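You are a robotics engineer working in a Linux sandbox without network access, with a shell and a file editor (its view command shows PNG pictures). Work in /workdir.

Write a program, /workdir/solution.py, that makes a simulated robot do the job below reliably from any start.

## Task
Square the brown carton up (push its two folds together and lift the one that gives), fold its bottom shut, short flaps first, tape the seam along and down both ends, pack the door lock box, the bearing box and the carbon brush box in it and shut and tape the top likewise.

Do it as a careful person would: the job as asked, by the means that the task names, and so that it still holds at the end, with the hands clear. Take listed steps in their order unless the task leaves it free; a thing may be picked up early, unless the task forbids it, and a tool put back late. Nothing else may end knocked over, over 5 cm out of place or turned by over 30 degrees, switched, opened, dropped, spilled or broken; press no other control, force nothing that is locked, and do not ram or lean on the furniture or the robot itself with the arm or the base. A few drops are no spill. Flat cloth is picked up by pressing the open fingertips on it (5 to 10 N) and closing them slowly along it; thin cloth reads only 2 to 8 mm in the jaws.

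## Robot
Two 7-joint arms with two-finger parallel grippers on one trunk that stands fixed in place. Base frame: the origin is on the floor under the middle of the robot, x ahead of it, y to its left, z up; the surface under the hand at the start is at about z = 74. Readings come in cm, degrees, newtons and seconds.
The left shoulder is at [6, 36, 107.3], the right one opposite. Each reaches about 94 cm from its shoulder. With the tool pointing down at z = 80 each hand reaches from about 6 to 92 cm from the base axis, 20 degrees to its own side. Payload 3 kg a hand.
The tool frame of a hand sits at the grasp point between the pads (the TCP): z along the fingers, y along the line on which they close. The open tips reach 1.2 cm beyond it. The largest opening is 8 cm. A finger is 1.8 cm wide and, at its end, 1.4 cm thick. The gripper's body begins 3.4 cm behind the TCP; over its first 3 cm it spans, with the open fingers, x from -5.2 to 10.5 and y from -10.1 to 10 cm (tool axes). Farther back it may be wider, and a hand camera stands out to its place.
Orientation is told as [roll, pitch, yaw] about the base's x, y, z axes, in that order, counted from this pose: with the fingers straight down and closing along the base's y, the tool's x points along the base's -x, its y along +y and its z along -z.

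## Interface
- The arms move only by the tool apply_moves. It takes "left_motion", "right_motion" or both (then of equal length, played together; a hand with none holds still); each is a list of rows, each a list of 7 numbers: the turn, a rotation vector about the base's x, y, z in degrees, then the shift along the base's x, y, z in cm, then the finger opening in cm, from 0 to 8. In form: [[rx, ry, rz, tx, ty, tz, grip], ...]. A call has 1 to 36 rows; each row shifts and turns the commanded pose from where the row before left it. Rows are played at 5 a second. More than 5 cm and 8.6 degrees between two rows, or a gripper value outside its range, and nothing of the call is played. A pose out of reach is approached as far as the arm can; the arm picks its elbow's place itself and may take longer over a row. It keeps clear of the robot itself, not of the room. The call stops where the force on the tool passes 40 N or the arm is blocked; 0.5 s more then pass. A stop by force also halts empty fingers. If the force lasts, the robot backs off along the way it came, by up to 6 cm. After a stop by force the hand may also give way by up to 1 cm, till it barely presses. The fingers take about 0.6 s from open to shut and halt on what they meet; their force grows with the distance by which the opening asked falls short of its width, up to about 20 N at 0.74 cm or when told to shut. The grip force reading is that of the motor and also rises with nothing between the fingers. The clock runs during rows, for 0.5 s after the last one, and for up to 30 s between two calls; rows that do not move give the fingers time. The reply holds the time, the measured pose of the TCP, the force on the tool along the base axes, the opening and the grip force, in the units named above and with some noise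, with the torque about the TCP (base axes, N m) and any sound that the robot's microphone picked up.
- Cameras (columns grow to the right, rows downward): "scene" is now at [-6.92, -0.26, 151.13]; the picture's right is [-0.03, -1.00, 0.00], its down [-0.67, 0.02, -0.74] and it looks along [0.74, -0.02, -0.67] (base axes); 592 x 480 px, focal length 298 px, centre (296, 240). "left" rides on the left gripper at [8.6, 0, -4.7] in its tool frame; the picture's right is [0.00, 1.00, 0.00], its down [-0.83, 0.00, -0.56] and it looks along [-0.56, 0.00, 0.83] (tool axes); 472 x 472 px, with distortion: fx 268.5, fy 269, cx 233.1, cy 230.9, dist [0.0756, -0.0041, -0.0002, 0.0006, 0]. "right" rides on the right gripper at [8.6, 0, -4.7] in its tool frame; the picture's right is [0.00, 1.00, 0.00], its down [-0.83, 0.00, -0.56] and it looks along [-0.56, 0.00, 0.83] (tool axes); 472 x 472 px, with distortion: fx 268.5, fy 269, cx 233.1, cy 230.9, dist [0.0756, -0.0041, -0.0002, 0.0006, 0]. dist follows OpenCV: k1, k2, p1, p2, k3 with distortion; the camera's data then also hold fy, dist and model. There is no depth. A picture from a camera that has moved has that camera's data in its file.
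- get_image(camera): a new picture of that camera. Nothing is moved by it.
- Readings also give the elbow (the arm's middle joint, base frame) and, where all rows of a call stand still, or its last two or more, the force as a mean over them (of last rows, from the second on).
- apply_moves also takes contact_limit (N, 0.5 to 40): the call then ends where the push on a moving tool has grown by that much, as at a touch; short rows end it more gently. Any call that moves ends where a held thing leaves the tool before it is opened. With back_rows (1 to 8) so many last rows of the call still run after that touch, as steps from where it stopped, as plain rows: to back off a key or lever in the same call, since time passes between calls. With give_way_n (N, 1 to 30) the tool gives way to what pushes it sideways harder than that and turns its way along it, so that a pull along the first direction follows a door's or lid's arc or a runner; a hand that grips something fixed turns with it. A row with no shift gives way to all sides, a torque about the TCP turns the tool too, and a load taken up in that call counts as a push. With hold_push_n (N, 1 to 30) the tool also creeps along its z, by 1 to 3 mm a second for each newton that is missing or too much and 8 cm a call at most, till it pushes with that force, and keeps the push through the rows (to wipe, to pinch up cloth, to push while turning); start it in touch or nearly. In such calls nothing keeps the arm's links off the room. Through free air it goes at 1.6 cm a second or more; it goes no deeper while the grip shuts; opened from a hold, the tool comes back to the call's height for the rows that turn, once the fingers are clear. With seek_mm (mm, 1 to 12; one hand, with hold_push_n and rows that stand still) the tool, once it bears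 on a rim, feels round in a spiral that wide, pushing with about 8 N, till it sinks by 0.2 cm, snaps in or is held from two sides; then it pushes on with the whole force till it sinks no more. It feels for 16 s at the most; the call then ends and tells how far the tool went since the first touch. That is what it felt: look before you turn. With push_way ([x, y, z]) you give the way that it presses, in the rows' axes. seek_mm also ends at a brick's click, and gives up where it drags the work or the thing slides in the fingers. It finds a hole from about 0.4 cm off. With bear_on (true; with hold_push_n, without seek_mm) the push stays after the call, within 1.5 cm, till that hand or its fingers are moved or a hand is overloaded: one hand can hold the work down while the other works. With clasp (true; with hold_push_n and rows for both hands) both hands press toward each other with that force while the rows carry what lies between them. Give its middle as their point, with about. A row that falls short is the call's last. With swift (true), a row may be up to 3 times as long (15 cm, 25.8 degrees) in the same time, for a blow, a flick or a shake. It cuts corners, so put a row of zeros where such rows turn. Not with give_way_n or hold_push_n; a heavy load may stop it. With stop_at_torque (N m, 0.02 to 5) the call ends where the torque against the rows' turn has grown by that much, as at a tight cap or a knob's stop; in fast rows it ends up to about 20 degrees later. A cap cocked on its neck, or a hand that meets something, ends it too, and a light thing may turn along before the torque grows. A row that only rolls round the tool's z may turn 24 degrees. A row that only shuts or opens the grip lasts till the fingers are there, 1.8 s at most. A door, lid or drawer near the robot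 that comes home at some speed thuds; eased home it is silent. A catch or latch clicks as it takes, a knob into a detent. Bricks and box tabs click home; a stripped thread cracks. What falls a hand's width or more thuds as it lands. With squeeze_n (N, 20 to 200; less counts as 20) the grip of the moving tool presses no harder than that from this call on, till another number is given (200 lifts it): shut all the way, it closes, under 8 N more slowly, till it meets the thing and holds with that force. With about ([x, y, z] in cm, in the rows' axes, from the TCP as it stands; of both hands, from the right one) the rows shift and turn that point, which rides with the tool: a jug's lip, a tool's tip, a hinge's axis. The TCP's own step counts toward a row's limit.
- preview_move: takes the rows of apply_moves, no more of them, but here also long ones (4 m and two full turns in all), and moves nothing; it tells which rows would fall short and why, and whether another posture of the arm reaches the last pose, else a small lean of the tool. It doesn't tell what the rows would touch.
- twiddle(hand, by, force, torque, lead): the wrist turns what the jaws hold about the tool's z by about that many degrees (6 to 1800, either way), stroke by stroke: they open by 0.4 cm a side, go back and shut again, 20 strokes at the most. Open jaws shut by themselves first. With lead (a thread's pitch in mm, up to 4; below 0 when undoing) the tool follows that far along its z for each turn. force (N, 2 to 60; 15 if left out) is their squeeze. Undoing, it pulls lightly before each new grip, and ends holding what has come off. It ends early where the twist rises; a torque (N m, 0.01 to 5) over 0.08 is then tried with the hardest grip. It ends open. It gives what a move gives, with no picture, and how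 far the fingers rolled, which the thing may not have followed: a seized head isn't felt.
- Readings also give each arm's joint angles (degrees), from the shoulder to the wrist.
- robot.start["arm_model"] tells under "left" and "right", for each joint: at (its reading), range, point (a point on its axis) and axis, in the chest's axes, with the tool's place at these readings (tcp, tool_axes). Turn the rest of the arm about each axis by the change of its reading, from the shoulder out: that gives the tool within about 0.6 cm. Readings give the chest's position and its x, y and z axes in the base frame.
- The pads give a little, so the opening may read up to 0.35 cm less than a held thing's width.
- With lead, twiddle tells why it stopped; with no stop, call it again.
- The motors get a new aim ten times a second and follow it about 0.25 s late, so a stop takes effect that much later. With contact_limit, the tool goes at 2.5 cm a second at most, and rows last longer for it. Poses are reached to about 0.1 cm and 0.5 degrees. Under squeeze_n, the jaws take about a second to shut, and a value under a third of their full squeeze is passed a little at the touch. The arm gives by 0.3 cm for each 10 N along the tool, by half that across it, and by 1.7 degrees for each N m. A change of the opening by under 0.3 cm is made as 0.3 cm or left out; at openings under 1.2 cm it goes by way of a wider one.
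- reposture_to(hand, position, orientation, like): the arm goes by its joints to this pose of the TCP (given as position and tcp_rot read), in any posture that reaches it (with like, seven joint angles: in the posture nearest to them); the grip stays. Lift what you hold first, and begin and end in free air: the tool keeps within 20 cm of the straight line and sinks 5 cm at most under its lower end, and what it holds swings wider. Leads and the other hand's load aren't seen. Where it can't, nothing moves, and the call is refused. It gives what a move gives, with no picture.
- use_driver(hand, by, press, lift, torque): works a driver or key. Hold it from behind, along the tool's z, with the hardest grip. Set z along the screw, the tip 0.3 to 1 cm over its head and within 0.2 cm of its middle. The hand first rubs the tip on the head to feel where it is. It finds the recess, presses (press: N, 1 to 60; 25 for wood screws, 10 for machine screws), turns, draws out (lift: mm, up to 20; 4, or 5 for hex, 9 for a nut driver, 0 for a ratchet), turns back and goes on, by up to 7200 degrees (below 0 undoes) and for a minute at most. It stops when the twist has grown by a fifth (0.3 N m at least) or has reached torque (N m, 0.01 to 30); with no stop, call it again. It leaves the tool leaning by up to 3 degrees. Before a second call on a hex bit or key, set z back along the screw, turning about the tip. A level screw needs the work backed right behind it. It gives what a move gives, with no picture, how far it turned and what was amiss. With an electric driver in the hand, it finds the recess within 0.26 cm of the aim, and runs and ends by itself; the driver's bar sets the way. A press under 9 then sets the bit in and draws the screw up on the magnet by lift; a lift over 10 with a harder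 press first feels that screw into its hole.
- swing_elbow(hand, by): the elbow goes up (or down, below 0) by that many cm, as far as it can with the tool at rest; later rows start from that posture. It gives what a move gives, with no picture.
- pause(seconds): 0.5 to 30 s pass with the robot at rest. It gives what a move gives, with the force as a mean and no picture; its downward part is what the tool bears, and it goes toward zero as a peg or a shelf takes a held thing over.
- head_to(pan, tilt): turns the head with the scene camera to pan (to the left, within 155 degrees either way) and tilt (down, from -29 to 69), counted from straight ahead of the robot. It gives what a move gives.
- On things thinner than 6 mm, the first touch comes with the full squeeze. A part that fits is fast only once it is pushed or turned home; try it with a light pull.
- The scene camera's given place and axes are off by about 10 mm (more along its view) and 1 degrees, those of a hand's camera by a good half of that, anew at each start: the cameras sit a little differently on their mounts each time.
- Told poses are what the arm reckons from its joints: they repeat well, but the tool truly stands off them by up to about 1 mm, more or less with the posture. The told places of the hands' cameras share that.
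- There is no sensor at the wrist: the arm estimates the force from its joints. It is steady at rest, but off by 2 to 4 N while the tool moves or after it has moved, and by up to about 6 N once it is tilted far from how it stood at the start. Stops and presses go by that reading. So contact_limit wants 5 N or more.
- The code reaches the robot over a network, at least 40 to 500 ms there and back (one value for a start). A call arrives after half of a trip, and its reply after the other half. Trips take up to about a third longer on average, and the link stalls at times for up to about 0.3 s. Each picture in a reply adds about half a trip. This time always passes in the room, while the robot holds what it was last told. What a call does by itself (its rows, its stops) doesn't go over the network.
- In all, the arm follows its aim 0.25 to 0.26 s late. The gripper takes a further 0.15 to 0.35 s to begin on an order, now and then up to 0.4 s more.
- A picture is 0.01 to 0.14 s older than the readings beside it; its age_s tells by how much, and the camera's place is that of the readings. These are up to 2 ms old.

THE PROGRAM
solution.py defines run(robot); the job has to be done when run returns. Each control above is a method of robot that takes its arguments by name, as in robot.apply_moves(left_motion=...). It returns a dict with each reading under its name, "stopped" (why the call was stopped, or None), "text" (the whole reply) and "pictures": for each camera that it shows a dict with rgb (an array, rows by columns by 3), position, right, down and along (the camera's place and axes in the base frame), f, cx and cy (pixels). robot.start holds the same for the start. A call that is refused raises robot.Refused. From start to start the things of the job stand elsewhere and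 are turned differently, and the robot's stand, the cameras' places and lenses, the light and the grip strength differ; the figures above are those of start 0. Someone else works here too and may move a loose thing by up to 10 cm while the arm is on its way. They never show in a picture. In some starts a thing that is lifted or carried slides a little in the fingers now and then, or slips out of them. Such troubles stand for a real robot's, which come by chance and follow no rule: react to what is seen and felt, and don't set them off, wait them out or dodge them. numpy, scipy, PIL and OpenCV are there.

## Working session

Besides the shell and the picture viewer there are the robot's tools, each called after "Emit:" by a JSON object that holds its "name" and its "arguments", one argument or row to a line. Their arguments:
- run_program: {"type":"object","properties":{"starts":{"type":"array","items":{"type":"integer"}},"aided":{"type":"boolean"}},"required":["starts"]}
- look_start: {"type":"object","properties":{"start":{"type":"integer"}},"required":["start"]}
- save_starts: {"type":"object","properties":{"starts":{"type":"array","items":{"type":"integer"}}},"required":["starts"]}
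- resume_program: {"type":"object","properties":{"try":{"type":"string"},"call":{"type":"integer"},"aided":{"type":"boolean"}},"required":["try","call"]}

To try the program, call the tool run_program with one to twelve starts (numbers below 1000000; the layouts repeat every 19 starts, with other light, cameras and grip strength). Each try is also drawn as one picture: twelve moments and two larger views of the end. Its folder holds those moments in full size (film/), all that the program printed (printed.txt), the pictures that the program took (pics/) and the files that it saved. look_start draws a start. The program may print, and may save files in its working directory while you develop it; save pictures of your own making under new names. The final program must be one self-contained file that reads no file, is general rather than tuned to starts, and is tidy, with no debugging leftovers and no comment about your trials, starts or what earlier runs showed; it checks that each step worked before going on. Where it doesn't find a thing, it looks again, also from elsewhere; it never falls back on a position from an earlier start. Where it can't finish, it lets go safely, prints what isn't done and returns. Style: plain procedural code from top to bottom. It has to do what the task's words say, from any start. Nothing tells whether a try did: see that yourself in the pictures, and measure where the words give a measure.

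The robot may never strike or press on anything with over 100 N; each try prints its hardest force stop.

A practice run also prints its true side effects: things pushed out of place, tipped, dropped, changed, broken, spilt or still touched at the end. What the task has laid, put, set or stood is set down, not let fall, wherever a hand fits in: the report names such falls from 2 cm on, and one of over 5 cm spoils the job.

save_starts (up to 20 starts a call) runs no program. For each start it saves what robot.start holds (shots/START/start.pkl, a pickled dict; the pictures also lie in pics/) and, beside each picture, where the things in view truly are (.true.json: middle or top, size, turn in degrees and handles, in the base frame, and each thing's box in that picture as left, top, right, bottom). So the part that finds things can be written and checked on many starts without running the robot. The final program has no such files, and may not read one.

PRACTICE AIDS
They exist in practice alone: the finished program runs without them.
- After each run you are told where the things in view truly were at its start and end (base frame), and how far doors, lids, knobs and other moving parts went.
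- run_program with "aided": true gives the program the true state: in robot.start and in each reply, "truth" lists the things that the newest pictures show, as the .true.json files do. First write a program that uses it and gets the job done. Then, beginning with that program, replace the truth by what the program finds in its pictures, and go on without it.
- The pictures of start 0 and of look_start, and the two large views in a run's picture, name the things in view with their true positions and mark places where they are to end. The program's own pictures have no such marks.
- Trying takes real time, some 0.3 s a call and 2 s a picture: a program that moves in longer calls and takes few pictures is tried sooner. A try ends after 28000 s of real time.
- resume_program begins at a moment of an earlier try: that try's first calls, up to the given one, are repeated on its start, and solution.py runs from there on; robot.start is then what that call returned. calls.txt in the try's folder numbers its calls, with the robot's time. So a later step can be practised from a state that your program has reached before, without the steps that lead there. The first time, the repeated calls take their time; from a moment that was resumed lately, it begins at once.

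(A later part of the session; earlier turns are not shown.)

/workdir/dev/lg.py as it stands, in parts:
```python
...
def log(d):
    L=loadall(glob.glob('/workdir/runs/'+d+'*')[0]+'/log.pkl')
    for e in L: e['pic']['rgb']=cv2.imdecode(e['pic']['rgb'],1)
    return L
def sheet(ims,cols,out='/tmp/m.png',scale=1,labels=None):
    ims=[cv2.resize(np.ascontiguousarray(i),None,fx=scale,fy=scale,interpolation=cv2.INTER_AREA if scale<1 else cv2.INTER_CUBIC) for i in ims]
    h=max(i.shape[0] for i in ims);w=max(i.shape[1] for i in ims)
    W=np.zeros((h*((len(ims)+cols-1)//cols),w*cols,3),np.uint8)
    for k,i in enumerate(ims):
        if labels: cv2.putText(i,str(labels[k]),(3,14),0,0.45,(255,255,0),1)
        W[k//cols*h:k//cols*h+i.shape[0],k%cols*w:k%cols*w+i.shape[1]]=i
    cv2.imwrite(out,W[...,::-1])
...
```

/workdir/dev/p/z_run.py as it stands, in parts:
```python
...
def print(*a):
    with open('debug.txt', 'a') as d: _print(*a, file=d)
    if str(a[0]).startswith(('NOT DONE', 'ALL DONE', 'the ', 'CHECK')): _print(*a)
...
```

Emit:
{"name": "run_program", "arguments": {
  "starts": [0,1,4,6,13,17],
  "aided": true
}}

```text
start 0: the program ran to its end; ended at 432 s after 201 calls; force stops 0; side effects: wc lock is still touched; picture: runs/034_start0/film.png
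truly, at the start (base frame, cm): brown carton middle [72.6, -25.1, 74.2], turned -67.0 degrees; door lock box middle [61.1, -6.4, 76.0], turned 73.0 degrees; brown carton inside top [68.5, -26.8, 81.3], turned -67.0 degrees; bearing box middle [73.2, -2.5, 75.0], turned 52.0 degrees; carbon brush box middle [78.8, 14.0, 75.3], turned 53.0 degrees; brown carton left bottom flap middle [63.9, -25.5, 74.8], turned to 0.0 degrees (shut 90.0, open 0.0); brown carton front bottom flap middle [64.7, -28.4, 74.2], turned to 0.0 degrees (shut 90.0, open 0.0); brown carton back bottom flap middle [70.1, -41.3, 75.1], turned to 0.0 degrees (shut 90.0, open 0.0); brown carton left wall middle [71.5, -22.3, 74.8], turned to 2.0 degrees (shut 90.0, open 0.0); brown carton back wall middle [78.1, -37.9, 75.1], turned to 178.0 degrees (shut 90.0, open 0.0); brown carton left top flap middle [79.1, -19.1, 74.8], turned to 0.0 degrees (shut 90.0, open 0.0); brown carton front top flap middle [80.6, -21.7, 74.2], turned to 0.0 degrees (shut 90.0, open 0.0); brown carton back top flap middle [86.0, -34.6, 75.1], turned to 0.0 degrees (shut 90.0, open 0.0); red tape gun middle [76.8, -58.2, 76.9], turned -11.0 degrees
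truly, at the end (base frame, cm): brown carton middle [76.2, -15.3, 79.2], turned -94.0 degrees; door lock box middle [70.1, -9.2, 94.7], turned 14.0 degrees; bearing box middle [68.5, 17.0, 75.0], turned 0.0 degrees; carbon brush box middle [60.5, 17.9, 75.3], turned -90.0 degrees; brown carton left top flap middle [69.6, -2.3, 86.2], turned to -49.3 degrees (shut 90.0, open 0.0); brown carton front top flap middle [78.9, -15.4, 86.6], turned to -49.8 degrees (shut 90.0, open 0.0); brown carton back top flap middle [59.1, -14.9, 86.7], turned to -48.0 degrees (shut 90.0, open 0.0); brown carton left wall middle [69.6, -5.0, 79.2], turned to 87.3 degrees (shut 90.0, open 0.0); brown carton back wall middle [61.8, -15.0, 79.2], turned to 92.7 degrees (shut 90.0, open 0.0); brown carton left bottom flap middle [69.5, -8.5, 74.6], turned to 89.9 degrees (shut 90.0, open 0.0); brown carton right top flap middle [68.3, -28.0, 86.2], turned to -49.7 degrees (shut 90.0, open 0.0); brown carton front bottom flap middle [72.6, -15.0, 74.2], turned to 90.2 degrees (shut 90.0, open 0.0); brown carton right wall middle [68.4, -25.3, 79.2], turned to 87.3 degrees (shut 90.0, open 0.0); brown carton right bottom flap middle [68.4, -21.7, 74.6], turned to 89.9 degrees (shut 90.0, open 0.0)
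truly, parts that move: brown carton left bottom flap turns from 90 (shut) to 0 (open) degrees: 0 at the start, 0 to 165.3 on the way, 89.9 at the end; brown carton front bottom flap turns from 90 (shut) to 0 (open) degrees: 0 at the start, -0.4 to 90.3 on the way, 90.2 at the end; brown carton back bottom flap turns from 90 (shut) to 0 (open) degrees: 0 at the start, 0 to 90.3 on the way, 90 at the end; brown carton left wall turns from 90 (shut) to 0 (open) degrees: 2 at the start, 2 to 135 on the way, 87.3 at the end; brown carton back wall turns from 90 (shut) to 0 (open) degrees: 178 at the start, 45 to 178 on the way, 92.7 at the end; brown carton left top flap turns from 90 (shut) to 0 (open) degrees: 0 at the start, -98.6 to 0 on the way, -49.3 at the end; brown carton front top flap turns from 90 (shut) to 0 (open) degrees: 0 at the start, -100.8 to 1.5 on the way, -49.8 at the end; brown carton back top flap turns from 90 (shut) to 0 (open) degrees: 0 at the start, -97.1 to 1 on the way, -48 at the end
NOT DONE: pack the boxes - Trouble('a hand fell 7 cm short of its aim') | line ['pack_boxes:787', 'pack:478', 'travel:190', 'go:173']

start 1: the program ran to its end; ended at 551 s after 262 calls; force stops 0; side effects: wc carton back top is still touched; picture: runs/034_start1/film.png
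truly, at the start (base frame, cm): brown carton middle [74.6, -22.9, 74.2], turned -88.0 degrees; door lock box middle [69.8, 0.4, 76.0], turned 147.0 degrees; brown carton inside top [70.1, -23.1, 81.3], turned -88.0 degrees; bearing box middle [81.5, -4.0, 75.0], turned 77.0 degrees; carbon brush box middle [77.6, 13.4, 75.3], turned -85.0 degrees; brown carton back bottom flap middle [66.5, -37.3, 75.1], turned to 0.0 degrees (shut 90.0, open 0.0); brown carton front bottom flap middle [66.0, -23.3, 74.2], turned to 0.0 degrees (shut 90.0, open 0.0); brown carton left bottom flap middle [66.2, -20.3, 74.8], turned to 0.0 degrees (shut 90.0, open 0.0); brown carton back wall middle [75.2, -36.9, 75.1], turned to 178.0 degrees (shut 90.0, open 0.0); brown carton left wall middle [74.5, -19.9, 74.8], turned to 2.0 degrees (shut 90.0, open 0.0); brown carton back top flap middle [83.8, -36.6, 75.1], turned to 0.0 degrees (shut 90.0, open 0.0); brown carton left top flap middle [82.7, -19.6, 74.8], turned to 0.0 degrees (shut 90.0, open 0.0); brown carton front top flap middle [83.2, -22.6, 74.2], turned to 0.0 degrees (shut 90.0, open 0.0)
truly, at the end (base frame, cm): brown carton middle [72.3, -10.8, 79.3], turned -87.0 degrees; door lock box middle [65.8, -11.3, 76.4], turned 2.0 degrees; carbon brush box middle [66.2, -11.4, 81.7], turned 2.0 degrees; brown carton back top flap middle [55.3, -12.2, 86.8], turned to -50.0 degrees (shut 90.0, open 0.0); brown carton back wall middle [58.0, -12.1, 79.4], turned to 92.7 degrees (shut 90.0, open 0.0); brown carton right top flap middle [65.3, -18.0, 84.2], turned to 87.9 degrees (shut 90.0, open 0.0); brown carton left top flap middle [65.0, -4.8, 84.2], turned to 86.7 degrees (shut 90.0, open 0.0); brown carton back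 bottom flap middle [61.5, -12.0, 74.3], turned to 90.0 degrees (shut 90.0, open 0.0); brown carton left wall middle [64.6, -1.3, 79.3], turned to 87.3 degrees (shut 90.0, open 0.0); brown carton right wall middle [65.6, -21.6, 79.4], turned to 87.3 degrees (shut 90.0, open 0.0); brown carton right bottom flap middle [65.3, -18.1, 74.7], turned to 89.7 degrees (shut 90.0, open 0.0); brown carton left bottom flap middle [64.9, -4.8, 74.6], turned to 89.7 degrees (shut 90.0, open 0.0); brown carton front top flap middle [75.1, -10.6, 86.6], turned to -50.1 degrees (shut 90.0, open 0.0)
truly, parts that move: brown carton back bottom flap turns from 90 (shut) to 0 (open) degrees: 0 at the start, 0 to 90.4 on the way, 90 at the end; brown carton front bottom flap turns from 90 (shut) to 0 (open) degrees: 0 at the start, -0.4 to 90.3 on the way, 90 at the end; brown carton left bottom flap turns from 90 (shut) to 0 (open) degrees: 0 at the start, 0 to 165.7 on the way, 89.7 at the end; brown carton back wall turns from 90 (shut) to 0 (open) degrees: 178 at the start, 45 to 178 on the way, 92.7 at the end; brown carton left wall turns from 90 (shut) to 0 (open) degrees: 2 at the start, 2 to 135 on the way, 87.3 at the end; brown carton back top flap turns from 90 (shut) to 0 (open) degrees: 0 at the start, -97.1 to 0.8 on the way, -50 at the end; brown carton left top flap turns from 90 (shut) to 0 (open) degrees: 0 at the start, -98.1 to 166.6 on the way, 86.7 at the end; brown carton front top flap turns from 90 (shut) to 0 (open) degrees: 0 at the start, -101.1 to 1.2 on the way, -50.1 at the end
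NOT DONE: fold the top shut - Trouble('a hand fell 15 cm short of its aim') | line ['fold_shut:747', 'spin:608', 'go:173']

start 4: the program ran to its end; ended at 84 s after 58 calls; force stops 0; side effects: none; picture: runs/034_start4/film.png
truly, at the start (base frame, cm): brown carton middle [70.7, -15.9, 74.2], turned -77.0 degrees; door lock box middle [88.6, 17.1, 76.0], turned -175.0 degrees; brown carton inside top [66.3, -17.0, 81.3], turned -77.0 degrees; bearing box middle [70.7, 2.6, 75.0], turned -35.0 degrees; carbon brush box middle [67.9, 17.3, 75.3], turned -140.0 degrees; brown carton back bottom flap middle [65.5, -31.6, 75.1], turned to 0.0 degrees (shut 90.0, open 0.0); brown carton front bottom flap middle [62.3, -17.9, 74.2], turned to 0.0 degrees (shut 90.0, open 0.0); brown carton left bottom flap middle [61.9, -14.9, 74.8], turned to 0.0 degrees (shut 90.0, open 0.0); brown carton back wall middle [73.9, -29.6, 75.1], turned to 178.0 degrees (shut 90.0, open 0.0); brown carton left wall middle [70.0, -13.0, 74.8], turned to 2.0 degrees (shut 90.0, open 0.0); brown carton back top flap middle [82.3, -27.6, 75.1], turned to 0.0 degrees (shut 90.0, open 0.0); brown carton left top flap middle [78.0, -11.1, 74.8], turned to 0.0 degrees (shut 90.0, open 0.0); brown carton front top flap middle [79.1, -13.9, 74.2], turned to 0.0 degrees (shut 90.0, open 0.0)
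truly, at the end (base frame, cm): door lock box middle [67.2, 34.1, 76.0], turned -180.0 degrees; brown carton inside top [66.3, -17.0, 81.3], turned -77.0 degrees; bearing box middle [65.2, 26.0, 75.0], turned 0.0 degrees; carbon brush box middle [57.1, 27.2, 75.3], turned 90.0 degrees; brown carton back bottom flap middle [65.5, -31.6, 75.1], turned to 0.0 degrees (shut 90.0, open 0.0); brown carton back wall middle [73.9, -29.6, 75.1], turned to 178.0 degrees (shut 90.0, open 0.0); brown carton front bottom flap middle [62.3, -17.9, 74.2], turned to 0.0 degrees (shut 90.0, open 0.0); brown carton left bottom flap middle [61.9, -14.9, 74.8], turned to 0.0 degrees (shut 90.0, open 0.0); brown carton left wall middle [70.0, -13.0, 74.8], turned to 2.0 degrees (shut 90.0, open 0.0); brown carton back top flap middle [82.3, -27.6, 75.1], turned to 0.0 degrees (shut 90.0, open 0.0); brown carton front top flap middle [79.1, -13.9, 74.2], turned to 0.0 degrees (shut 90.0, open 0.0); brown carton left top flap middle [78.0, -11.1, 74.8], turned to 0.0 degrees (shut 90.0, open 0.0)
truly, parts that move: brown carton back bottom flap turns from 90 (shut) to 0 (open) degrees: 0 at the start, 0 to 0 on the way, 0 at the end; brown carton front bottom flap turns from 90 (shut) to 0 (open) degrees: 0 at the start, 0 to 0 on the way, 0 at the end; brown carton left bottom flap turns from 90 (shut) to 0 (open) degrees: 0 at the start, 0 to 0 on the way, 0 at the end; brown carton back wall turns from 90 (shut) to 0 (open) degrees: 178 at the start, 178 to 178 on the way, 178 at the end; brown carton left wall turns from 90 (shut) to 0 (open) degrees: 2 at the start, 2 to 2 on the way, 2 at the end; brown carton back top flap turns from 90 (shut) to 0 (open) degrees: 0 at the start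, 0 to 0 on the way, 0 at the end; brown carton left top flap turns from 90 (shut) to 0 (open) degrees: 0 at the start, 0 to 0 on the way, 0 at the end; brown carton front top flap turns from 90 (shut) to 0 (open) degrees: 0 at the start, 0 to 0 on the way, 0 at the end
NOT DONE: bring the flat carton near - KeyError('brown carton') | line ['bring_flat_carton:500', 'find_flat:290']

start 6: the program ran to its end; ended at 235 s after 115 calls; force stops 0; side effects: wc carton back bottom is still touched; wc carton front bottom is still touched; picture: runs/034_start6/film.png
truly, at the start (base frame, cm): brown carton middle [78.5, -23.9, 74.2], turned -103.0 degrees; door lock box middle [70.8, 2.7, 76.0], turned -47.0 degrees; brown carton inside top [74.2, -22.9, 81.3], turned -103.0 degrees; bearing box middle [84.4, -1.2, 75.0], turned -13.0 degrees; carbon brush box middle [73.6, 17.4, 75.3], turned -16.0 degrees; brown carton back bottom flap middle [66.9, -35.6, 75.1], turned to 0.0 degrees (shut 90.0, open 0.0); brown carton right bottom flap middle [66.6, -38.6, 74.4], turned to -0.0 degrees (shut 90.0, open 0.0); brown carton front bottom flap middle [70.1, -22.0, 74.2], turned to 0.0 degrees (shut 90.0, open 0.0); brown carton left bottom flap middle [71.1, -19.1, 74.8], turned to 0.0 degrees (shut 90.0, open 0.0); brown carton back wall middle [75.3, -37.5, 75.1], turned to 178.0 degrees (shut 90.0, open 0.0)
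truly, at the end (base frame, cm): brown carton middle [74.4, -13.2, 86.1], turned -1.0 degrees; door lock box middle [74.5, 28.1, 76.0], turned -90.0 degrees; bearing box middle [81.5, 26.0, 75.0], turned 0.0 degrees; carbon brush box middle [66.6, 27.0, 75.3], turned -90.0 degrees; brown carton left bottom flap middle [68.2, -6.1, 90.8], turned to 90.0 degrees (shut 90.0, open 0.0); brown carton front bottom flap middle [74.5, -9.6, 91.2], turned to 90.3 degrees (shut 90.0, open 0.0); brown carton left wall middle [64.7, -5.9, 86.1], turned to 87.3 degrees (shut 90.0, open 0.0); brown carton back bottom flap middle [75.2, -2.4, 91.2], turned to 90.3 degrees (shut 90.0, open 0.0); brown carton back wall middle [75.3, 1.2, 86.1], turned to 92.6 degrees (shut 90.0, open 0.0); brown carton right bottom flap middle [81.5, -6.0, 90.8], turned to 90.0 degrees (shut 90.0, open 0.0); brown carton left top flap middle [64.7, -5.9, 77.9], turned to 0.0 degrees (shut 90.0, open 0.0); brown carton back top flap middle [75.3, 1.2, 77.5], turned to 0.1 degrees (shut 90.0, open 0.0); red tape gun middle [92.5, -55.5, 76.9], turned 3.0 degrees
truly, parts that move: brown carton back bottom flap turns from 90 (shut) to 0 (open) degrees: 0 at the start, 0 to 90.3 on the way, 90.3 at the end; brown carton right bottom flap turns from 90 (shut) to 0 (open) degrees: -0 at the start, -0 to 166.6 on the way, 90 at the end; brown carton front bottom flap turns from 90 (shut) to 0 (open) degrees: 0 at the start, -0.3 to 90.3 on the way, 90.3 at the end; brown carton left bottom flap turns from 90 (shut) to 0 (open) degrees: 0 at the start, 0 to 166.8 on the way, 90 at the end; brown carton back wall turns from 90 (shut) to 0 (open) degrees: 178 at the start, 45 to 178 on the way, 92.6 at the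 end; brown carton back top flap turns from 90 (shut) to 0 (open) degrees: 0 at the start, -0.4 to 0.4 on the way, 0.1 at the end; brown carton right wall turns from 90 (shut) to 0 (open) degrees: 2 at the start, 2 to 135 on the way, 87.3 at the end; brown carton right top flap turns from 90 (shut) to 0 (open) degrees: -0 at the start, -0 to -0 on the way, -0 at the end
NOT DONE: tape the bottom - Trouble('a hand fell 4 cm short of its aim') | line ['tape_shut:760', 'tape_seam:708', 'take_gun:683', 'find_gun:277', 'travel:190', 'go:173']

start 13: the program ran to its end; ended at 684 s after 308 calls; force stops 0; side effects: none; picture: runs/034_start13/film.png
truly, at the start (base frame, cm): brown carton middle [68.4, -7.2, 74.2], turned -89.0 degrees; door lock box middle [60.4, 18.7, 76.0], turned -15.0 degrees; brown carton inside top [64.0, -7.3, 81.3], turned -89.0 degrees; bearing box middle [76.6, 14.8, 75.0], turned 44.0 degrees; carbon brush box middle [83.6, 31.3, 75.3], turned -51.0 degrees; brown carton back bottom flap middle [60.1, -21.4, 75.1], turned to 0.0 degrees (shut 90.0, open 0.0); brown carton back wall middle [68.7, -21.2, 75.1], turned to 178.0 degrees (shut 90.0, open 0.0); brown carton back top flap middle [77.4, -21.1, 75.1], turned to 0.0 degrees (shut 90.0, open 0.0); brown carton front bottom flap middle [59.8, -7.4, 74.2], turned to 0.0 degrees (shut 90.0, open 0.0); brown carton left bottom flap middle [60.1, -4.4, 74.8], turned to 0.0 degrees (shut 90.0, open 0.0); brown carton left wall middle [68.4, -4.2, 74.8], turned to 2.0 degrees (shut 90.0, open 0.0); brown carton front top flap middle [77.1, -7.1, 74.2], turned to 0.0 degrees (shut 90.0, open 0.0); brown carton left top flap middle [76.6, -4.1, 74.8], turned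 to 0.0 degrees (shut 90.0, open 0.0); red tape gun middle [78.4, -40.1, 76.9], turned 24.0 degrees
truly, at the end (base frame, cm): brown carton middle [63.7, 8.6, 79.2], turned 0.0 degrees; brown carton front top flap middle [63.7, 5.0, 84.3], turned to 90.3 degrees (shut 90.0, open 0.0); brown carton left top flap middle [57.3, 1.5, 83.9], turned to 90.0 degrees (shut 90.0, open 0.0)
truly, parts that move: brown carton back bottom flap turns from 90 (shut) to 0 (open) degrees: 0 at the start, 0 to 90.3 on the way, 90 at the end; brown carton back wall turns from 90 (shut) to 0 (open) degrees: 178 at the start, 45 to 178 on the way, 92.2 at the end; brown carton back top flap turns from 90 (shut) to 0 (open) degrees: 0 at the start, -98.1 to 90.3 on the way, 90.2 at the end; brown carton front bottom flap turns from 90 (shut) to 0 (open) degrees: 0 at the start, -0.2 to 90.3 on the way, 90 at the end; brown carton left bottom flap turns from 90 (shut) to 0 (open) degrees: 0 at the start, 0 to 166.1 on the way, 89.7 at the end; brown carton left wall turns from 90 (shut) to 0 (open) degrees: 2 at the start, 2 to 135 on the way, 87.8 at the end; brown carton front top flap turns from 90 (shut) to 0 (open) degrees: 0 at the start, -98.6 to 90.4 on the way, 90.3 at the end; brown carton left top flap turns from 90 (shut) to 0 (open) degrees: 0 at the start, -99.5 to 166.8 on the way, 90 at the end
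ALL DONE 683.5

start 17: the program ran to its end; ended at 627 s after 273 calls; force stops 0; side effects: wc carton back top is still touched; picture: runs/034_start17/film.png
truly, at the start (base frame, cm): brown carton middle [75.6, -16.2, 74.2], turned -123.0 degrees; door lock box middle [68.1, 13.5, 76.0], turned -76.0 degrees; brown carton inside top [71.8, -13.8, 81.3], turned -123.0 degrees; bearing box middle [65.8, 1.3, 75.0], turned -97.0 degrees; carbon brush box middle [87.4, 8.9, 75.3], turned 104.0 degrees; brown carton back bottom flap middle [60.7, -23.2, 75.1], turned to 0.0 degrees (shut 90.0, open 0.0); brown carton back wall middle [67.9, -27.9, 75.1], turned to 178.0 degrees (shut 90.0, open 0.0); brown carton back top flap middle [75.1, -32.7, 75.1], turned to 0.0 degrees (shut 90.0, open 0.0); brown carton front bottom flap middle [68.4, -11.5, 74.2], turned to 0.0 degrees (shut 90.0, open 0.0); brown carton left bottom flap middle [70.3, -9.2, 74.8], turned to 0.0 degrees (shut 90.0, open 0.0); brown carton left wall middle [77.2, -13.7, 74.8], turned to 2.0 degrees (shut 90.0, open 0.0); brown carton front top flap middle [82.8, -21.0, 74.2], turned to 0.0 degrees (shut 90.0, open 0.0); brown carton left top flap middle [84.1, -18.2, 74.8], turned to 0.0 degrees (shut 90.0, open 0.0); red tape gun middle [84.7, -47.7, 76.9], turned 36.0 degrees
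truly, at the end (base frame, cm): brown carton middle [75.3, -5.5, 79.2], turned -81.0 degrees; door lock box middle [68.8, -6.9, 76.4], turned 10.0 degrees; carbon brush box middle [69.1, -6.8, 81.7], turned -170.0 degrees; brown carton back top flap middle [58.6, -8.9, 86.7], turned to -49.6 degrees (shut 90.0, open 0.0); brown carton back wall middle [61.3, -8.5, 79.3], turned to 92.7 degrees (shut 90.0, open 0.0); brown carton right top flap middle [69.3, -13.5, 84.1], turned to 87.0 degrees (shut 90.0, open 0.0); brown carton left top flap middle [67.4, -0.4, 84.1], turned to 88.1 degrees (shut 90.0, open 0.0); brown carton back bottom flap middle [64.8, -7.9, 74.2], turned to 90.0 degrees (shut 90.0, open 0.0); brown carton left wall middle [66.6, 3.1, 79.3], turned to 87.3 degrees (shut 90.0, open 0.0); brown carton right wall middle [70.0, -17.0, 79.3], turned to 87.3 degrees (shut 90.0, open 0.0); brown carton right bottom flap middle [69.2, -13.5, 74.6], turned to 89.7 degrees (shut 90.0, open 0.0); brown carton left bottom flap middle [67.3, -0.4, 74.6], turned to 89.7 degrees (shut 90.0, open 0.0); brown carton front top flap middle [78.0, -5.0, 86.6], turned to -49.2 degrees (shut 90.0, open 0.0)
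truly, parts that move: brown carton back bottom flap turns from 90 (shut) to 0 (open) degrees: 0 at the start, 0 to 90.4 on the way, 90 at the end; brown carton back wall turns from 90 (shut) to 0 (open) degrees: 178 at the start, 45 to 178 on the way, 92.7 at the end; brown carton back top flap turns from 90 (shut) to 0 (open) degrees: 0 at the start, -98.2 to 0.9 on the way, -49.6 at the end; brown carton front bottom flap turns from 90 (shut) to 0 (open) degrees: 0 at the start, -0.3 to 90.3 on the way, 90.1 at the end; brown carton left bottom flap turns from 90 (shut) to 0 (open) degrees: 0 at the start, 0 to 165.4 on the way, 89.7 at the end; brown carton left wall turns from 90 (shut) to 0 (open) degrees: 2 at the start, 2 to 135 on the way, 87.3 at the end; brown carton front top flap turns from 90 (shut) to 0 (open) degrees: 0 at the start, -98.3 to 1.5 on the way, -49.2 at the end; brown carton left top flap turns from 90 (shut) to 0 (open) degrees: 0 at the start, -98.1 to 167 on the way, 88.1 at the end
NOT DONE: fold the top shut - Trouble('a hand fell 14 cm short of its aim') | line ['fold_shut:747', 'spin:608', 'go:173']
```

```bash
cd /workdir/runs; echo 13; sed -n '/^# 10/,$p' 034_start13/debug.txt | grep -v "^      c.*apply.*w[0-9.]*  *$" | cut -c1-230; echo 0; tail -8 034_start0/debug.txt | cut -c1-230; echo 1;  tail -9 034_start1/debug.txt | cut -c1-230; echo 17; tail -7 034_start17/debug.txt | cut -c1-230
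```

```text
13
# 10 fold the top shut call 229 t 488.1
raised t500 | l [65.0, 10.7, 86.7] F[4, 10, 4] w6.03 q[-8, 39, 20, 108, 70, 57, 42] | r [64.0, -7.4, 86.7] F[-3, -9, 6] w6.08 q[45, 41, -36, 111, 103, 77, 40] 
      c235 swing t510.1 | l [54.8, 15.5, 113.9] F[2, 2, 0] w7.99 | r [54.6, -12.4, 113.9] F[1, -1, 2] w7.99  
   elbow right [64.8, -12.1, -38.1, 122.2, -2.2, 56.7, -27.3] [10.49, -38.4, 139.61] 510.1
== short up t510 [64.4  1.6 79.2] moved [0. 0.] yaw -3.0 babof=90 batf=-49 baw=92 fbof=90 ftf=-49 lbof=90 ltf=8 lw=88 rbof=90 rtf=8 rw=88 q [-5, -12, 24, 123, 14, 59, -42] [65, -12, -38, 122, -2, 57, -27]
short in t520 | l [65.1, 14.8, 81.5] F[-1, -2, 3] w7.99 q[19, 35, 0, 109, 0, 36, 17] | r [63.8, -11.4, 81.5] F[4, 3, 5] w7.99 q[64, 46, -44, 107, 45, 45, -2] 
      c243 swing t528.9 | l [54.7, 15.6, 113.8] F[0, 1, -1] w7.99 | r [54.6, -12.3, 113.8] F[3, -1, 1] w7.99  
   elbow right [73.2, -13.6, -45.7, 122.1, -5.2, 57.0, -24.9] [11.1, -39.5, 139.41] 528.9
== short in t529 [64.4  1.6 79.2] moved [0. 0.] yaw -3.0 babof=90 batf=-49 baw=92 fbof=90 ftf=-49 lbof=90 ltf=87 lw=88 rbof=90 rtf=87 rw=88 q [2, -12, 17, 124, 13, 58, -41] [73, -14, -46, 122, -5, 57, -25]
      c252 swing t554.2 | l [54.1, 15.4, 113.8] F[0, 2, 1] w7.99 | r [54.2, -12.5, 113.8] F[2, 0, 2] w7.99  
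   elbow right [-30.8, -16.3, 50.7, 122.1, 22.6, 60.0, -45.2] [6.0, -28.61, 139.1] 554.2
== spun t554 [64.   1.4 79.2] moved [ 0.1 -0.1] yaw 0.0 babof=90 batf=-49 baw=92 fbof=90 ftf=-49 lbof=90 ltf=87 lw=88 rbof=90 rtf=87 rw=88 q [4, -13, 16, 125, 12, 58, -40] [-31, -16, 51, 122, 23, 60, -45]
raised t566 | l [64.0, 7.5, 87.2] F[0, 9, 7] w5.98 q[2, 36, 13, 110, 80, 56, 41] | r [63.9, -4.7, 87.2] F[2, -9, 9] w6.01 q[-21, 45, 43, 110, 64, 39, 46] 
      c260 swing t576.5 | l [54.3, 15.3, 113.8] F[1, 1, -1] w7.99 | r [54.2, -12.7, 113.9] F[2, 0, 2] w7.99  
   elbow right [-15.0, -12.6, 36.5, 122.4, 16.3, 58.7, -40.8] [6.89, -31.1, 139.6] 576.5
== spun t576 [64.   1.4 79.2] moved [0. 0.] yaw 0.0 babof=90 batf=7 baw=92 fbof=90 ftf=7 lbof=90 ltf=87 lw=88 rbof=90 rtf=87 rw=88 q [4, -12, 16, 124, 12, 58, -40] [-15, -13, 36, 122, 16, 59, -41]
long in t585 | l [64.1, 9.2, 83.4] F[3, 1, 8] w7.99 q[5, 35, 17, 112, 49, 33, -24] | r [64.0, -6.5, 83.4] F[2, -3, 10] w7.99 q[-6, 39, 31, 112, 34, 26, -13] 
== roof t592 [64.   1.4 79.2] moved [0. 0.] yaw 0.0 babof=90 batf=36 baw=92 fbof=90 ftf=35 lbof=90 ltf=88 lw=88 rbof=90 rtf=88 rw=88 q [5, -12, 16, 125, 12, 58, -40] [-10, -12, 32, 122, 15, 58, -40]
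# 11 tape the top call 269 t 591.9
straddled t600 | l [57.4, 1.2, 85.9] F[-2, 3, 25] w6.8 q[1, 31, 35, 120, -102, 34, 118] | r [54.2, -12.6, 113.9] F[1, 0, 3] w7.99 q[-10, -12, 32, 122, 15, 58, -40] 
== shut t601 [64.   1.4 79.2] moved [0. 0.] yaw 0.0 babof=90 batf=90 baw=92 fbof=90 ftf=90 lbof=90 ltf=90 lw=88 rbof=90 rtf=90 rw=88 q [1, 31, 35, 120, -102, 34, 118] [-10, -12, 32, 122, 15, 58, -40]
gun (array([ 76.09856365, -43.04092747,   0.        ]), 24.0) 0
      c281 pause t612.9 | l [57.4, 1.2, 85.9] F[-1, 3, 24] w6.83 | r [76.1, -43.0, 75.9] F[1, -2, 5] w2.2  
gun up t621 | l [57.5, 1.2, 85.9] F[-2, 3, 25] w6.85 q[1, 31, 35, 120, -102, 34, 118] | r [64.3, -22.7, 107.7] F[2, -4, -3] w2.2 q[-34, 16, 30, 118, 78, 77, 20] 
    babof=90 batf=90 baw=92 fbof=90 ftf=90 lbof=90 ltf=90 lw=88 rbof=90 rtf=90 rw=88 ([67.6, -23.8, 105.5], [[61.4, -23.7, 112.7]], 90)
      c286 apply t626.7 | l [57.5, 1.2, 85.9] F[-2, 3, 24] w6.86 | r [75.3, 2.2, 97.6] F[8, -4, -4] w2.2 rip 
far wall t627 | l [57.5, 1.2, 85.9] F[-2, 3, 24] w6.86 q[1, 31, 35, 120, -102, 34, 118] | r [75.3, 2.2, 97.6] F[8, -4, -4] w2.2 q[-6, 52, 34, 81, 70, 52, 45] rip
    babof=90 batf=90 baw=92 fbof=90 ftf=90 lbof=90 ltf=90 lw=88 rbof=90 rtf=90 rw=88 ([77.8, 1.1, 94.6], [[74.2, 1.2, 103.4]], 89)
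      c288 apply t634.8 | l [57.5, 1.2, 85.9] F[-2, 3, 24] w6.86 | r [62.8, 2.3, 102.9] F[5, -4, 5] w2.2 rip, rip, rip, rip 
third t635 | l [57.5, 1.2, 85.9] F[-2, 3, 24] w6.86 q[1, 31, 35, 120, -102, 34, 118] | r [62.8, 2.3, 102.9] F[5, -4, 5] w2.2 q[-17, 29, 45, 112, 89, 48, 18] rip, rip, rip, rip
    babof=90 batf=90 baw=92 fbof=90 ftf=90 lbof=90 ltf=90 lw=88 rbof=90 rtf=90 rw=88 ([65.9, 1.2, 100.6], [[60.3, 1.3, 108.2]], 89)
beside t642 | l [63.1, 7.4, 85.8] F[-2, 4, 23] w7.99 q[-49, 83, 72, 114, -50, 31, -54] | r [62.8, 2.4, 102.9] F[4, -3, 6] w2.2 q[-17, 29, 45, 112, 89, 48, 18] 
      c292 apply t650.4 | l [63.1, 7.4, 85.8] F[-2, 4, 23] w7.99 | r [39.8, 2.4, 97.6] F[2, -4, -2] w2.2 rip, rip, rip, rip 
corner t651 | l [63.1, 7.4, 85.8] F[-1, 3, 23] w7.99 q[-49, 83, 72, 114, -50, 31, -54] | r [39.5, 2.4, 97.0] F[3, -4, -1] w2.2 q[-19, 4, 54, 152, 129, 63, -36] rip, rip, rip, rip
    babof=90 batf=90 baw=92 fbof=90 ftf=90 lbof=90 ltf=90 lw=88 rbof=90 rtf=90 rw=88 ([43.4, 1.3, 96.5], [[34.8, 1.4, 100.5]], 90)
      c295 apply t655.0 | l [63.1, 7.4, 85.8] F[-2, 4, 24] w7.99 | r [40.3, 2.3, 91.1] F[-2, -4, -1] w2.24 rip, snap, rip 
near wall t655 | l [63.1, 7.4, 85.8] F[-2, 4, 24] w7.99 q[-49, 83, 72, 114, -50, 31, -54] | r [40.3, 2.3, 91.1] F[-2, -4, -1] w2.24 q[-18, 22, 50, 147, 125, 59, -50] rip, snap, rip
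      c296 apply t656.6 | l [63.1, 7.4, 85.8] F[1, 2, 23] w7.99 | r [42.7, 2.4, 93.1] F[-2, -4, -4] w2.24 snap 
cut t657 | l [63.1, 7.4, 85.8] F[1, 2, 23] w7.99 q[-49, 83, 72, 114, -50, 31, -54] | r [42.7, 2.4, 93.1] F[-2, -4, -4] w2.24 q[-20, 19, 52, 144, 121, 56, -33] snap
      c304 swing t679.0 | l [54.2, 15.3, 113.9] F[2, 2, -1] w7.99 | r [54.2, -12.7, 113.8] F[1, -1, 1] w7.99  
   elbow left [-116.2, 15.8, 140.9, 124.9, -5.2, 56.9, -27.8] [9.61, 40.49, 139.4] 679.0
      c305 swing t680.4 | l [54.2, 15.3, 113.9] F[1, 1, -1] w7.99 | r [54.2, -12.7, 113.8] F[1, -1, 1] w7.99  
   elbow right [-15.4, -12.8, 36.9, 122.8, 16.8, 58.3, -41.3] [6.81, -31.09, 139.6] 680.4
== shut t680 [64.   1.4 79.2] moved [-0.  0.] yaw 0.0 babof=90 batf=90 baw=92 fbof=90 ftf=90 lbof=90 ltf=90 lw=88 rbof=90 rtf=90 rw=88 q [-116, 16, 141, 125, -5, 57, -28] [-15, -13, 37, 123, 17, 58, -41]
ALL DONE 683.5
0
      c196 apply t423.2 | l [77.5, 22.0, 80.5] F[-1, 2, 0] w7.54 | r [44.0, -45.0, 108.0] F[0, -2, 0] w8.0  
      c197 apply t425.0 | l [77.5, 22.0, 77.5] F[-1, 1, 4] w7.54 | r [44.0, -45.0, 108.0] F[0, -2, 0] w8.0  
      c198 apply t427.2 | l [77.5, 22.0, 77.5] F[0, 1, 4] w5.13 | r [44.0, -45.0, 108.0] F[0, -2, 0] w8.0  
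      c199 apply t428.2 | l [77.4, 22.0, 79.4] F[-2, 2, -1] w5.13 | r [44.0, -45.0, 108.0] F[0, -2, 0] w8.0  
      c200 apply t431.8 | l [72.4, -8.5, 97.0] F[1, 3, 0] w5.13 | r [44.0, -45.0, 108.0] F[1, -1, -1] w8.0  
NOT DONE: pack the boxes - Trouble('a hand fell 7 cm short of its aim') | line ['pack_boxes:787', 'pack:478', 'travel:190', 'go:173']
trouble t432 | l [72.4, -8.5, 97.0] F[1, 3, 0] w5.13 q[30, 67, 11, 27, -6, 86, 47] | r [44.0, -45.0, 108.0] F[1, -1, -1] w8.0 q[-48, -33, 32, 145, 18, 66, -29] 
    babof=90 batf=-48 baw=93 fbof=90 ftf=-50 lbof=90 ltf=-49 lw=87 rbof=90 rtf=-50 rw=87 
1
   elbow left [-18.7, 0.3, 51.7, 111.5, 5.3, 57.4, -24.8] [13.1, 31.6, 138.91] 540.5
== short in t540 [ 65.1 -11.5  79.2] moved [0. 0.] yaw -3.0 babof=90 batf=-48 baw=93 fbof=90 ftf=-50 lbof=90 ltf=87 lw=87 rbof=90 rtf=88 rw=87 q [-19, 0, 52, 112, 5, 57, -25] [4, -14, 4, 127, 12, 60, -51]
      c258 apply t546.5 | l [44.0, 34.9, 108.0] F[0, 0, -1] w7.98 | r [48.3, -10.4, 92.3] F[2, 1, 1] w4.0  
      c259 apply t547.9 | l [44.0, 34.9, 108.1] F[0, 0, -1] w7.98 | r [53.6, -10.8, 87.8] F[0, 2, 0] w4.0  
      c260 apply t549.6 | l [44.0, 34.9, 108.0] F[0, 0, -1] w7.98 | r [53.6, -10.8, 87.8] F[-2, 2, 1] w0.31  
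      c261 apply t550.8 | l [44.0, 34.9, 108.0] F[0, 0, -1] w7.98 | r [53.7, -11.9, 88.0] F[0, 3, -1] w0.31  
NOT DONE: fold the top shut - Trouble('a hand fell 15 cm short of its aim') | line ['fold_shut:747', 'spin:608', 'go:173']
trouble t551 | l [44.0, 34.9, 108.0] F[0, 0, -1] w7.98 q[-32, -35, 31, 146, 19, 66, -14] | r [53.7, -11.9, 88.0] F[0, 3, -1] w0.31 q[-96, -35, 134, 149, 20, -33, 119] 
    babof=90 batf=-50 baw=93 ftf=-50 lbof=90 ltf=87 lw=87 rbof=90 rtf=88 rw=87 
17
      c269 apply t621.0 | l [44.0, 35.0, 108.1] F[-2, 0, 1] w8.0 | r [51.6, -6.1, 92.4] F[2, -2, 1] w4.0  
      c270 apply t622.6 | l [44.0, 35.0, 108.1] F[-3, 0, 1] w8.0 | r [56.9, -6.4, 87.8] F[-3, -2, -1] w4.0  
      c271 apply t624.4 | l [44.0, 35.0, 108.1] F[-2, 1, 1] w8.0 | r [56.9, -6.4, 87.9] F[-2, -1, 0] w0.31  
      c272 apply t626.4 | l [44.0, 35.0, 108.1] F[-2, 1, 1] w8.0 | r [57.1, -8.8, 88.0] F[-3, 0, 0] w0.31  
NOT DONE: fold the top shut - Trouble('a hand fell 14 cm short of its aim') | line ['fold_shut:747', 'spin:608', 'go:173']
trouble t626 | l [44.0, 35.0, 108.1] F[-2, 1, 1] w8.0 q[-126, 44, 135, 145, -31, 72, 28] | r [57.1, -8.8, 88.0] F[-3, 0, 0] w0.31 q[-105, -36, 139, 142, 11, -33, 118] 
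    babof=90 batf=-50 baw=93 ftf=-49 lbof=90 ltf=88 lw=87 rbof=90 rtf=87 rw=87 
```

```bash
cd /workdir/dev; python3 -c "
from lg import *
L=log('034_start13')
ims=[e['pic']['rgb'] for e in L if e.get('shape') in('shut','on end','upright')]
sheet(ims,5,scale=0.62)
"
```

```text
(no output)
```

View /tmp/m.png

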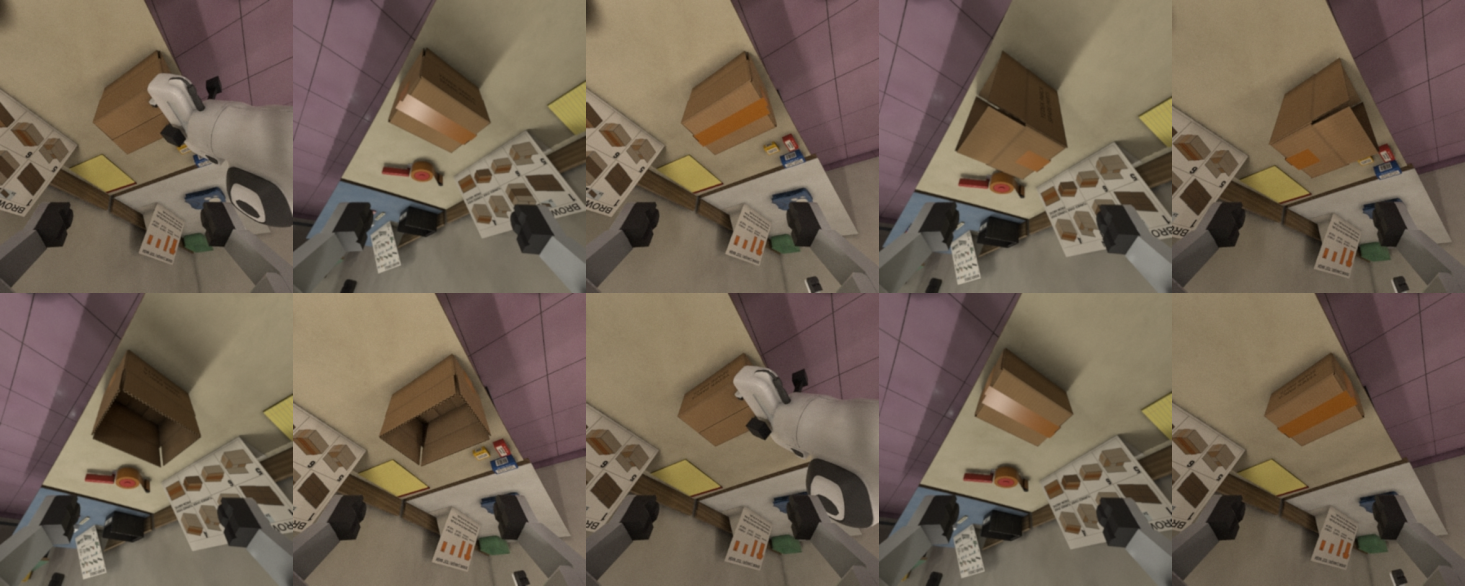

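```bash
cd /workdir/runs; for d in 034_start*; do echo $d; grep -n "snap\|near wall\|^cut\|^corner\|^third\|^far wall" $d/debug.txt | grep -v "^[0-9]*:      c" | sed 's/| l [^|]*|/|/' | cut -c1-170; done; ls 034_start13/film; cd ../dev; python3 -c "
from lg import *
import glob
f=sorted(glob.glob('/workdir/runs/034_start13/film/*'))[-1]
im=cv2.imread(f)[...,::-1];print(im.shape)
h,w=im.shape[:2]
sheet([im[int(h*.35):int(h*.6),int(w*.38):int(w*.68)]],1,scale=5)
"
```

```text
034_start0
134:far wall t260 | r [79.6, -14.4, 104.9] F[7, 2, -6] w2.21 q[-18, 46, 30, 79, 65, 67, 52] rip
137:third t268 | r [67.1, -14.1, 109.9] F[2, 3, -2] w2.21 q[-28, 19, 36, 112, 79, 67, 29] rip, rip, rip
144:corner t284 | r [43.8, -13.7, 104.3] F[2, 2, -4] w2.21 q[-30, -18, 36, 159, 105, 84, -17] rip, rip, rip, rip
147:near wall t287 | r [44.8, -13.7, 98.3] F[-1, 3, -5] w2.28 q[-31, -3, 38, 156, 103, 78, -29] 
149:cut t289 | r [47.2, -13.8, 100.4] F[-1, 3, -8] w2.28 q[-31, -4, 37, 152, 100, 77, -14] 
034_start1
139:far wall t262 | r [76.2, -9.5, 104.8] F[4, -1, -1] w2.2 q[-7, 38, 18, 87, 77, 68, 47] rip
142:third t270 | r [63.7, -9.2, 110.0] F[0, 1, 7] w2.2 q[-11, 12, 22, 118, 89, 67, 27] rip, rip, rip, rip
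149:corner t286 | r [40.4, -8.9, 104.2] F[-1, 1, -1] w2.18 q[-5, -20, 24, 162, 113, 74, -18] rip, rip, rip, rip
152:near wall t289 | r [41.2, -8.9, 98.2] F[-7, 0, 0] w2.2 q[-7, -6, 24, 160, 113, 74, -30] rip
154:cut t291 | r [43.7, -8.9, 100.2] F[-6, 1, 0] w2.21 q[-7, -7, 23, 156, 109, 72, -14] 
034_start13
130:far wall t250 | r [75.2, 2.2, 104.8] F[9, -3, -3] w2.2 q[37, 43, -28, 82, 105, 78, 50] rip
133:third t259 | r [62.6, 2.3, 109.9] F[5, -4, 0] w2.2 q[48, 17, -29, 112, 103, 68, 29] rip, rip, rip, rip
140:corner t275 | r [39.4, 2.3, 104.2] F[3, -4, -2] w2.2 q[59, -11, -22, 152, 126, 54, -27] rip, rip, rip, rip
143:near wall t279 | r [40.1, 2.4, 98.3] F[-2, -3, -2] w2.24 q[58, 0, -22, 151, 129, 64, -33] rip, rip
145:cut t281 | r [42.7, 2.4, 100.3] F[-2, -5, -3] w2.24 q[57, 0, -23, 147, 123, 60, -18] 
310:far wall t627 | r [75.3, 2.2, 97.6] F[8, -4, -4] w2.2 q[-6, 52, 34, 81, 70, 52, 45] rip
313:third t635 | r [62.8, 2.3, 102.9] F[5, -4, 5] w2.2 q[-17, 29, 45, 112, 89, 48, 18] rip, rip, rip, rip
320:corner t651 | r [39.5, 2.4, 97.0] F[3, -4, -1] w2.2 q[-19, 4, 54, 152, 129, 63, -36] rip, rip, rip, rip
323:near wall t655 | r [40.3, 2.3, 91.1] F[-2, -4, -1] w2.24 q[-18, 22, 50, 147, 125, 59, -50] rip, snap, rip
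325:cut t657 | r [42.7, 2.4, 93.1] F[-2, -4, -4] w2.24 q[-20, 19, 52, 144, 121, 56, -33] snap
034_start17
146:far wall t307 | r [79.2, -5.1, 104.6] F[6, -2, -4] w2.2 q[0, 45, 16, 75, 76, 67, 52] rip
149:third t316 | r [66.6, -5.0, 109.9] F[3, -2, 2] w2.2 q[-5, 18, 20, 109, 88, 64, 29] rip, rip, rip, rip
156:corner t333 | r [43.3, -5.1, 104.0] F[-1, -1, -5] w2.2 q[-1, -12, 24, 154, 115, 69, -20] rip, rip, rip, rip
159:near wall t338 | r [44.2, -5.0, 98.1] F[-3, -3, -2] w2.23 q[-2, 1, 24, 152, 116, 70, -30] rip
161:cut t339 | r [46.7, -5.1, 100.1] F[-4, -2, -6] w2.23 q[-3, 0, 23, 148, 111, 68, -15] 
034_start4
034_start6
00_0s.png
01_22s.png
02_58s.png
03_84s.png
04_122s.png
05_153s.png
06_226s.png
07_279s.png
08_390s.png
09_485s.png
10_635s.png
11_684s.png
(400, 640, 3)
```

View /tmp/m.png

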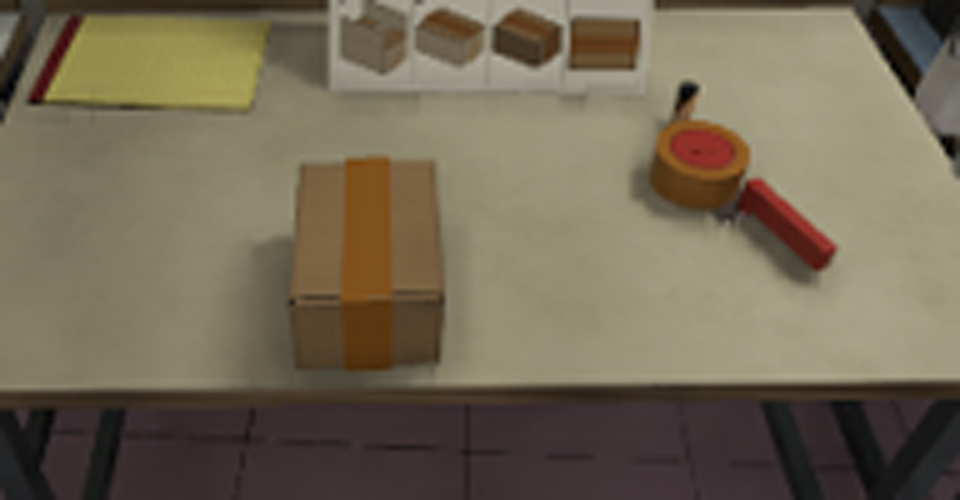

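```bash
cd /workdir/runs; for d in 034_start{0,1,13,17}; do echo $d; grep -A5 "^corner" $d/debug.txt >/dev/null; sed -n '/^corner/,/^==/p' $d/debug.txt | grep "^      c" | head -6 | sed 's/| l [^|]*|/|/' | cut -c1-130; done; cd ../dev;  python3 -c "
from lg import *
ims=[]
for d in ['034_start0','034_start1','034_start17']:
    L=log(d)
    ims+=[e['pic']['rgb'][:330] for e in L if e.get('shape') in('shut','on end')][1:5]
sheet(ims,4,scale=0.8)
"; grep -n "snap\|cut\|near" s1.py | head
```

```text
034_start0
      c132 apply t287.4 | r [44.8, -13.7, 98.3] F[-1, 3, -5] w2.28  
      c133 apply t289.0 | r [47.2, -13.8, 100.4] F[-1, 3, -8] w2.28  
      c134 apply t290.4 | r [43.4, -13.8, 100.4] F[3, 2, -6] w2.28  
      c135 apply t292.5 | r [42.9, -35.7, 109.7] F[1, 3, -6] w2.28 snap 
      c136 apply t294.5 | r [43.0, -35.6, 109.7] F[1, 2, -6] w2.28  
      c137 apply t299.8 | r [73.1, -59.2, 77.6] F[0, 0, -5] w2.21  
034_start1
      c137 apply t289.1 | r [41.2, -8.9, 98.2] F[-7, 0, 0] w2.2 rip 
      c138 apply t290.8 | r [43.7, -8.9, 100.2] F[-6, 1, 0] w2.21  
      c139 apply t292.2 | r [39.9, -8.9, 100.3] F[-2, 1, 1] w2.21  
      c140 apply t295.0 | r [39.6, -30.8, 109.6] F[-2, 2, 1] w2.2 snap 
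      c141 apply t296.9 | r [39.6, -30.8, 109.6] F[0, 1, 1] w2.2  
      c142 apply t302.8 | r [78.9, -59.3, 77.5] F[0, 1, -6] w2.18  
034_start13
      c128 apply t278.9 | r [40.1, 2.4, 98.3] F[-2, -3, -2] w2.24 rip, rip 
      c129 apply t280.6 | r [42.7, 2.4, 100.3] F[-2, -5, -3] w2.24  
      c130 apply t282.2 | r [38.9, 2.3, 100.3] F[4, -3, -2] w2.24  
      c131 apply t284.3 | r [38.8, -19.6, 109.6] F[3, -2, -5] w2.24 snap 
      c132 apply t286.2 | r [38.9, -19.6, 109.6] F[4, -3, -3] w2.24  
      c133 apply t292.1 | r [76.1, -43.0, 77.4] F[1, -2, -2] w2.2  
034_start17
      c147 apply t337.5 | r [44.2, -5.0, 98.1] F[-3, -3, -2] w2.23 rip 
      c148 apply t339.3 | r [46.7, -5.1, 100.1] F[-4, -2, -6] w2.23  
      c149 apply t340.9 | r [42.9, -5.1, 100.1] F[3, -2, -4] w2.2  
      c150 apply t343.8 | r [42.9, -27.1, 109.4] F[-1, -2, -5] w2.2 snap 
      c151 apply t345.9 | r [43.0, -27.1, 109.4] F[1, -2, -5] w2.2  
      c152 apply t353.1 | r [82.7, -51.2, 77.3] F[1, -1, -5] w2.2  
```

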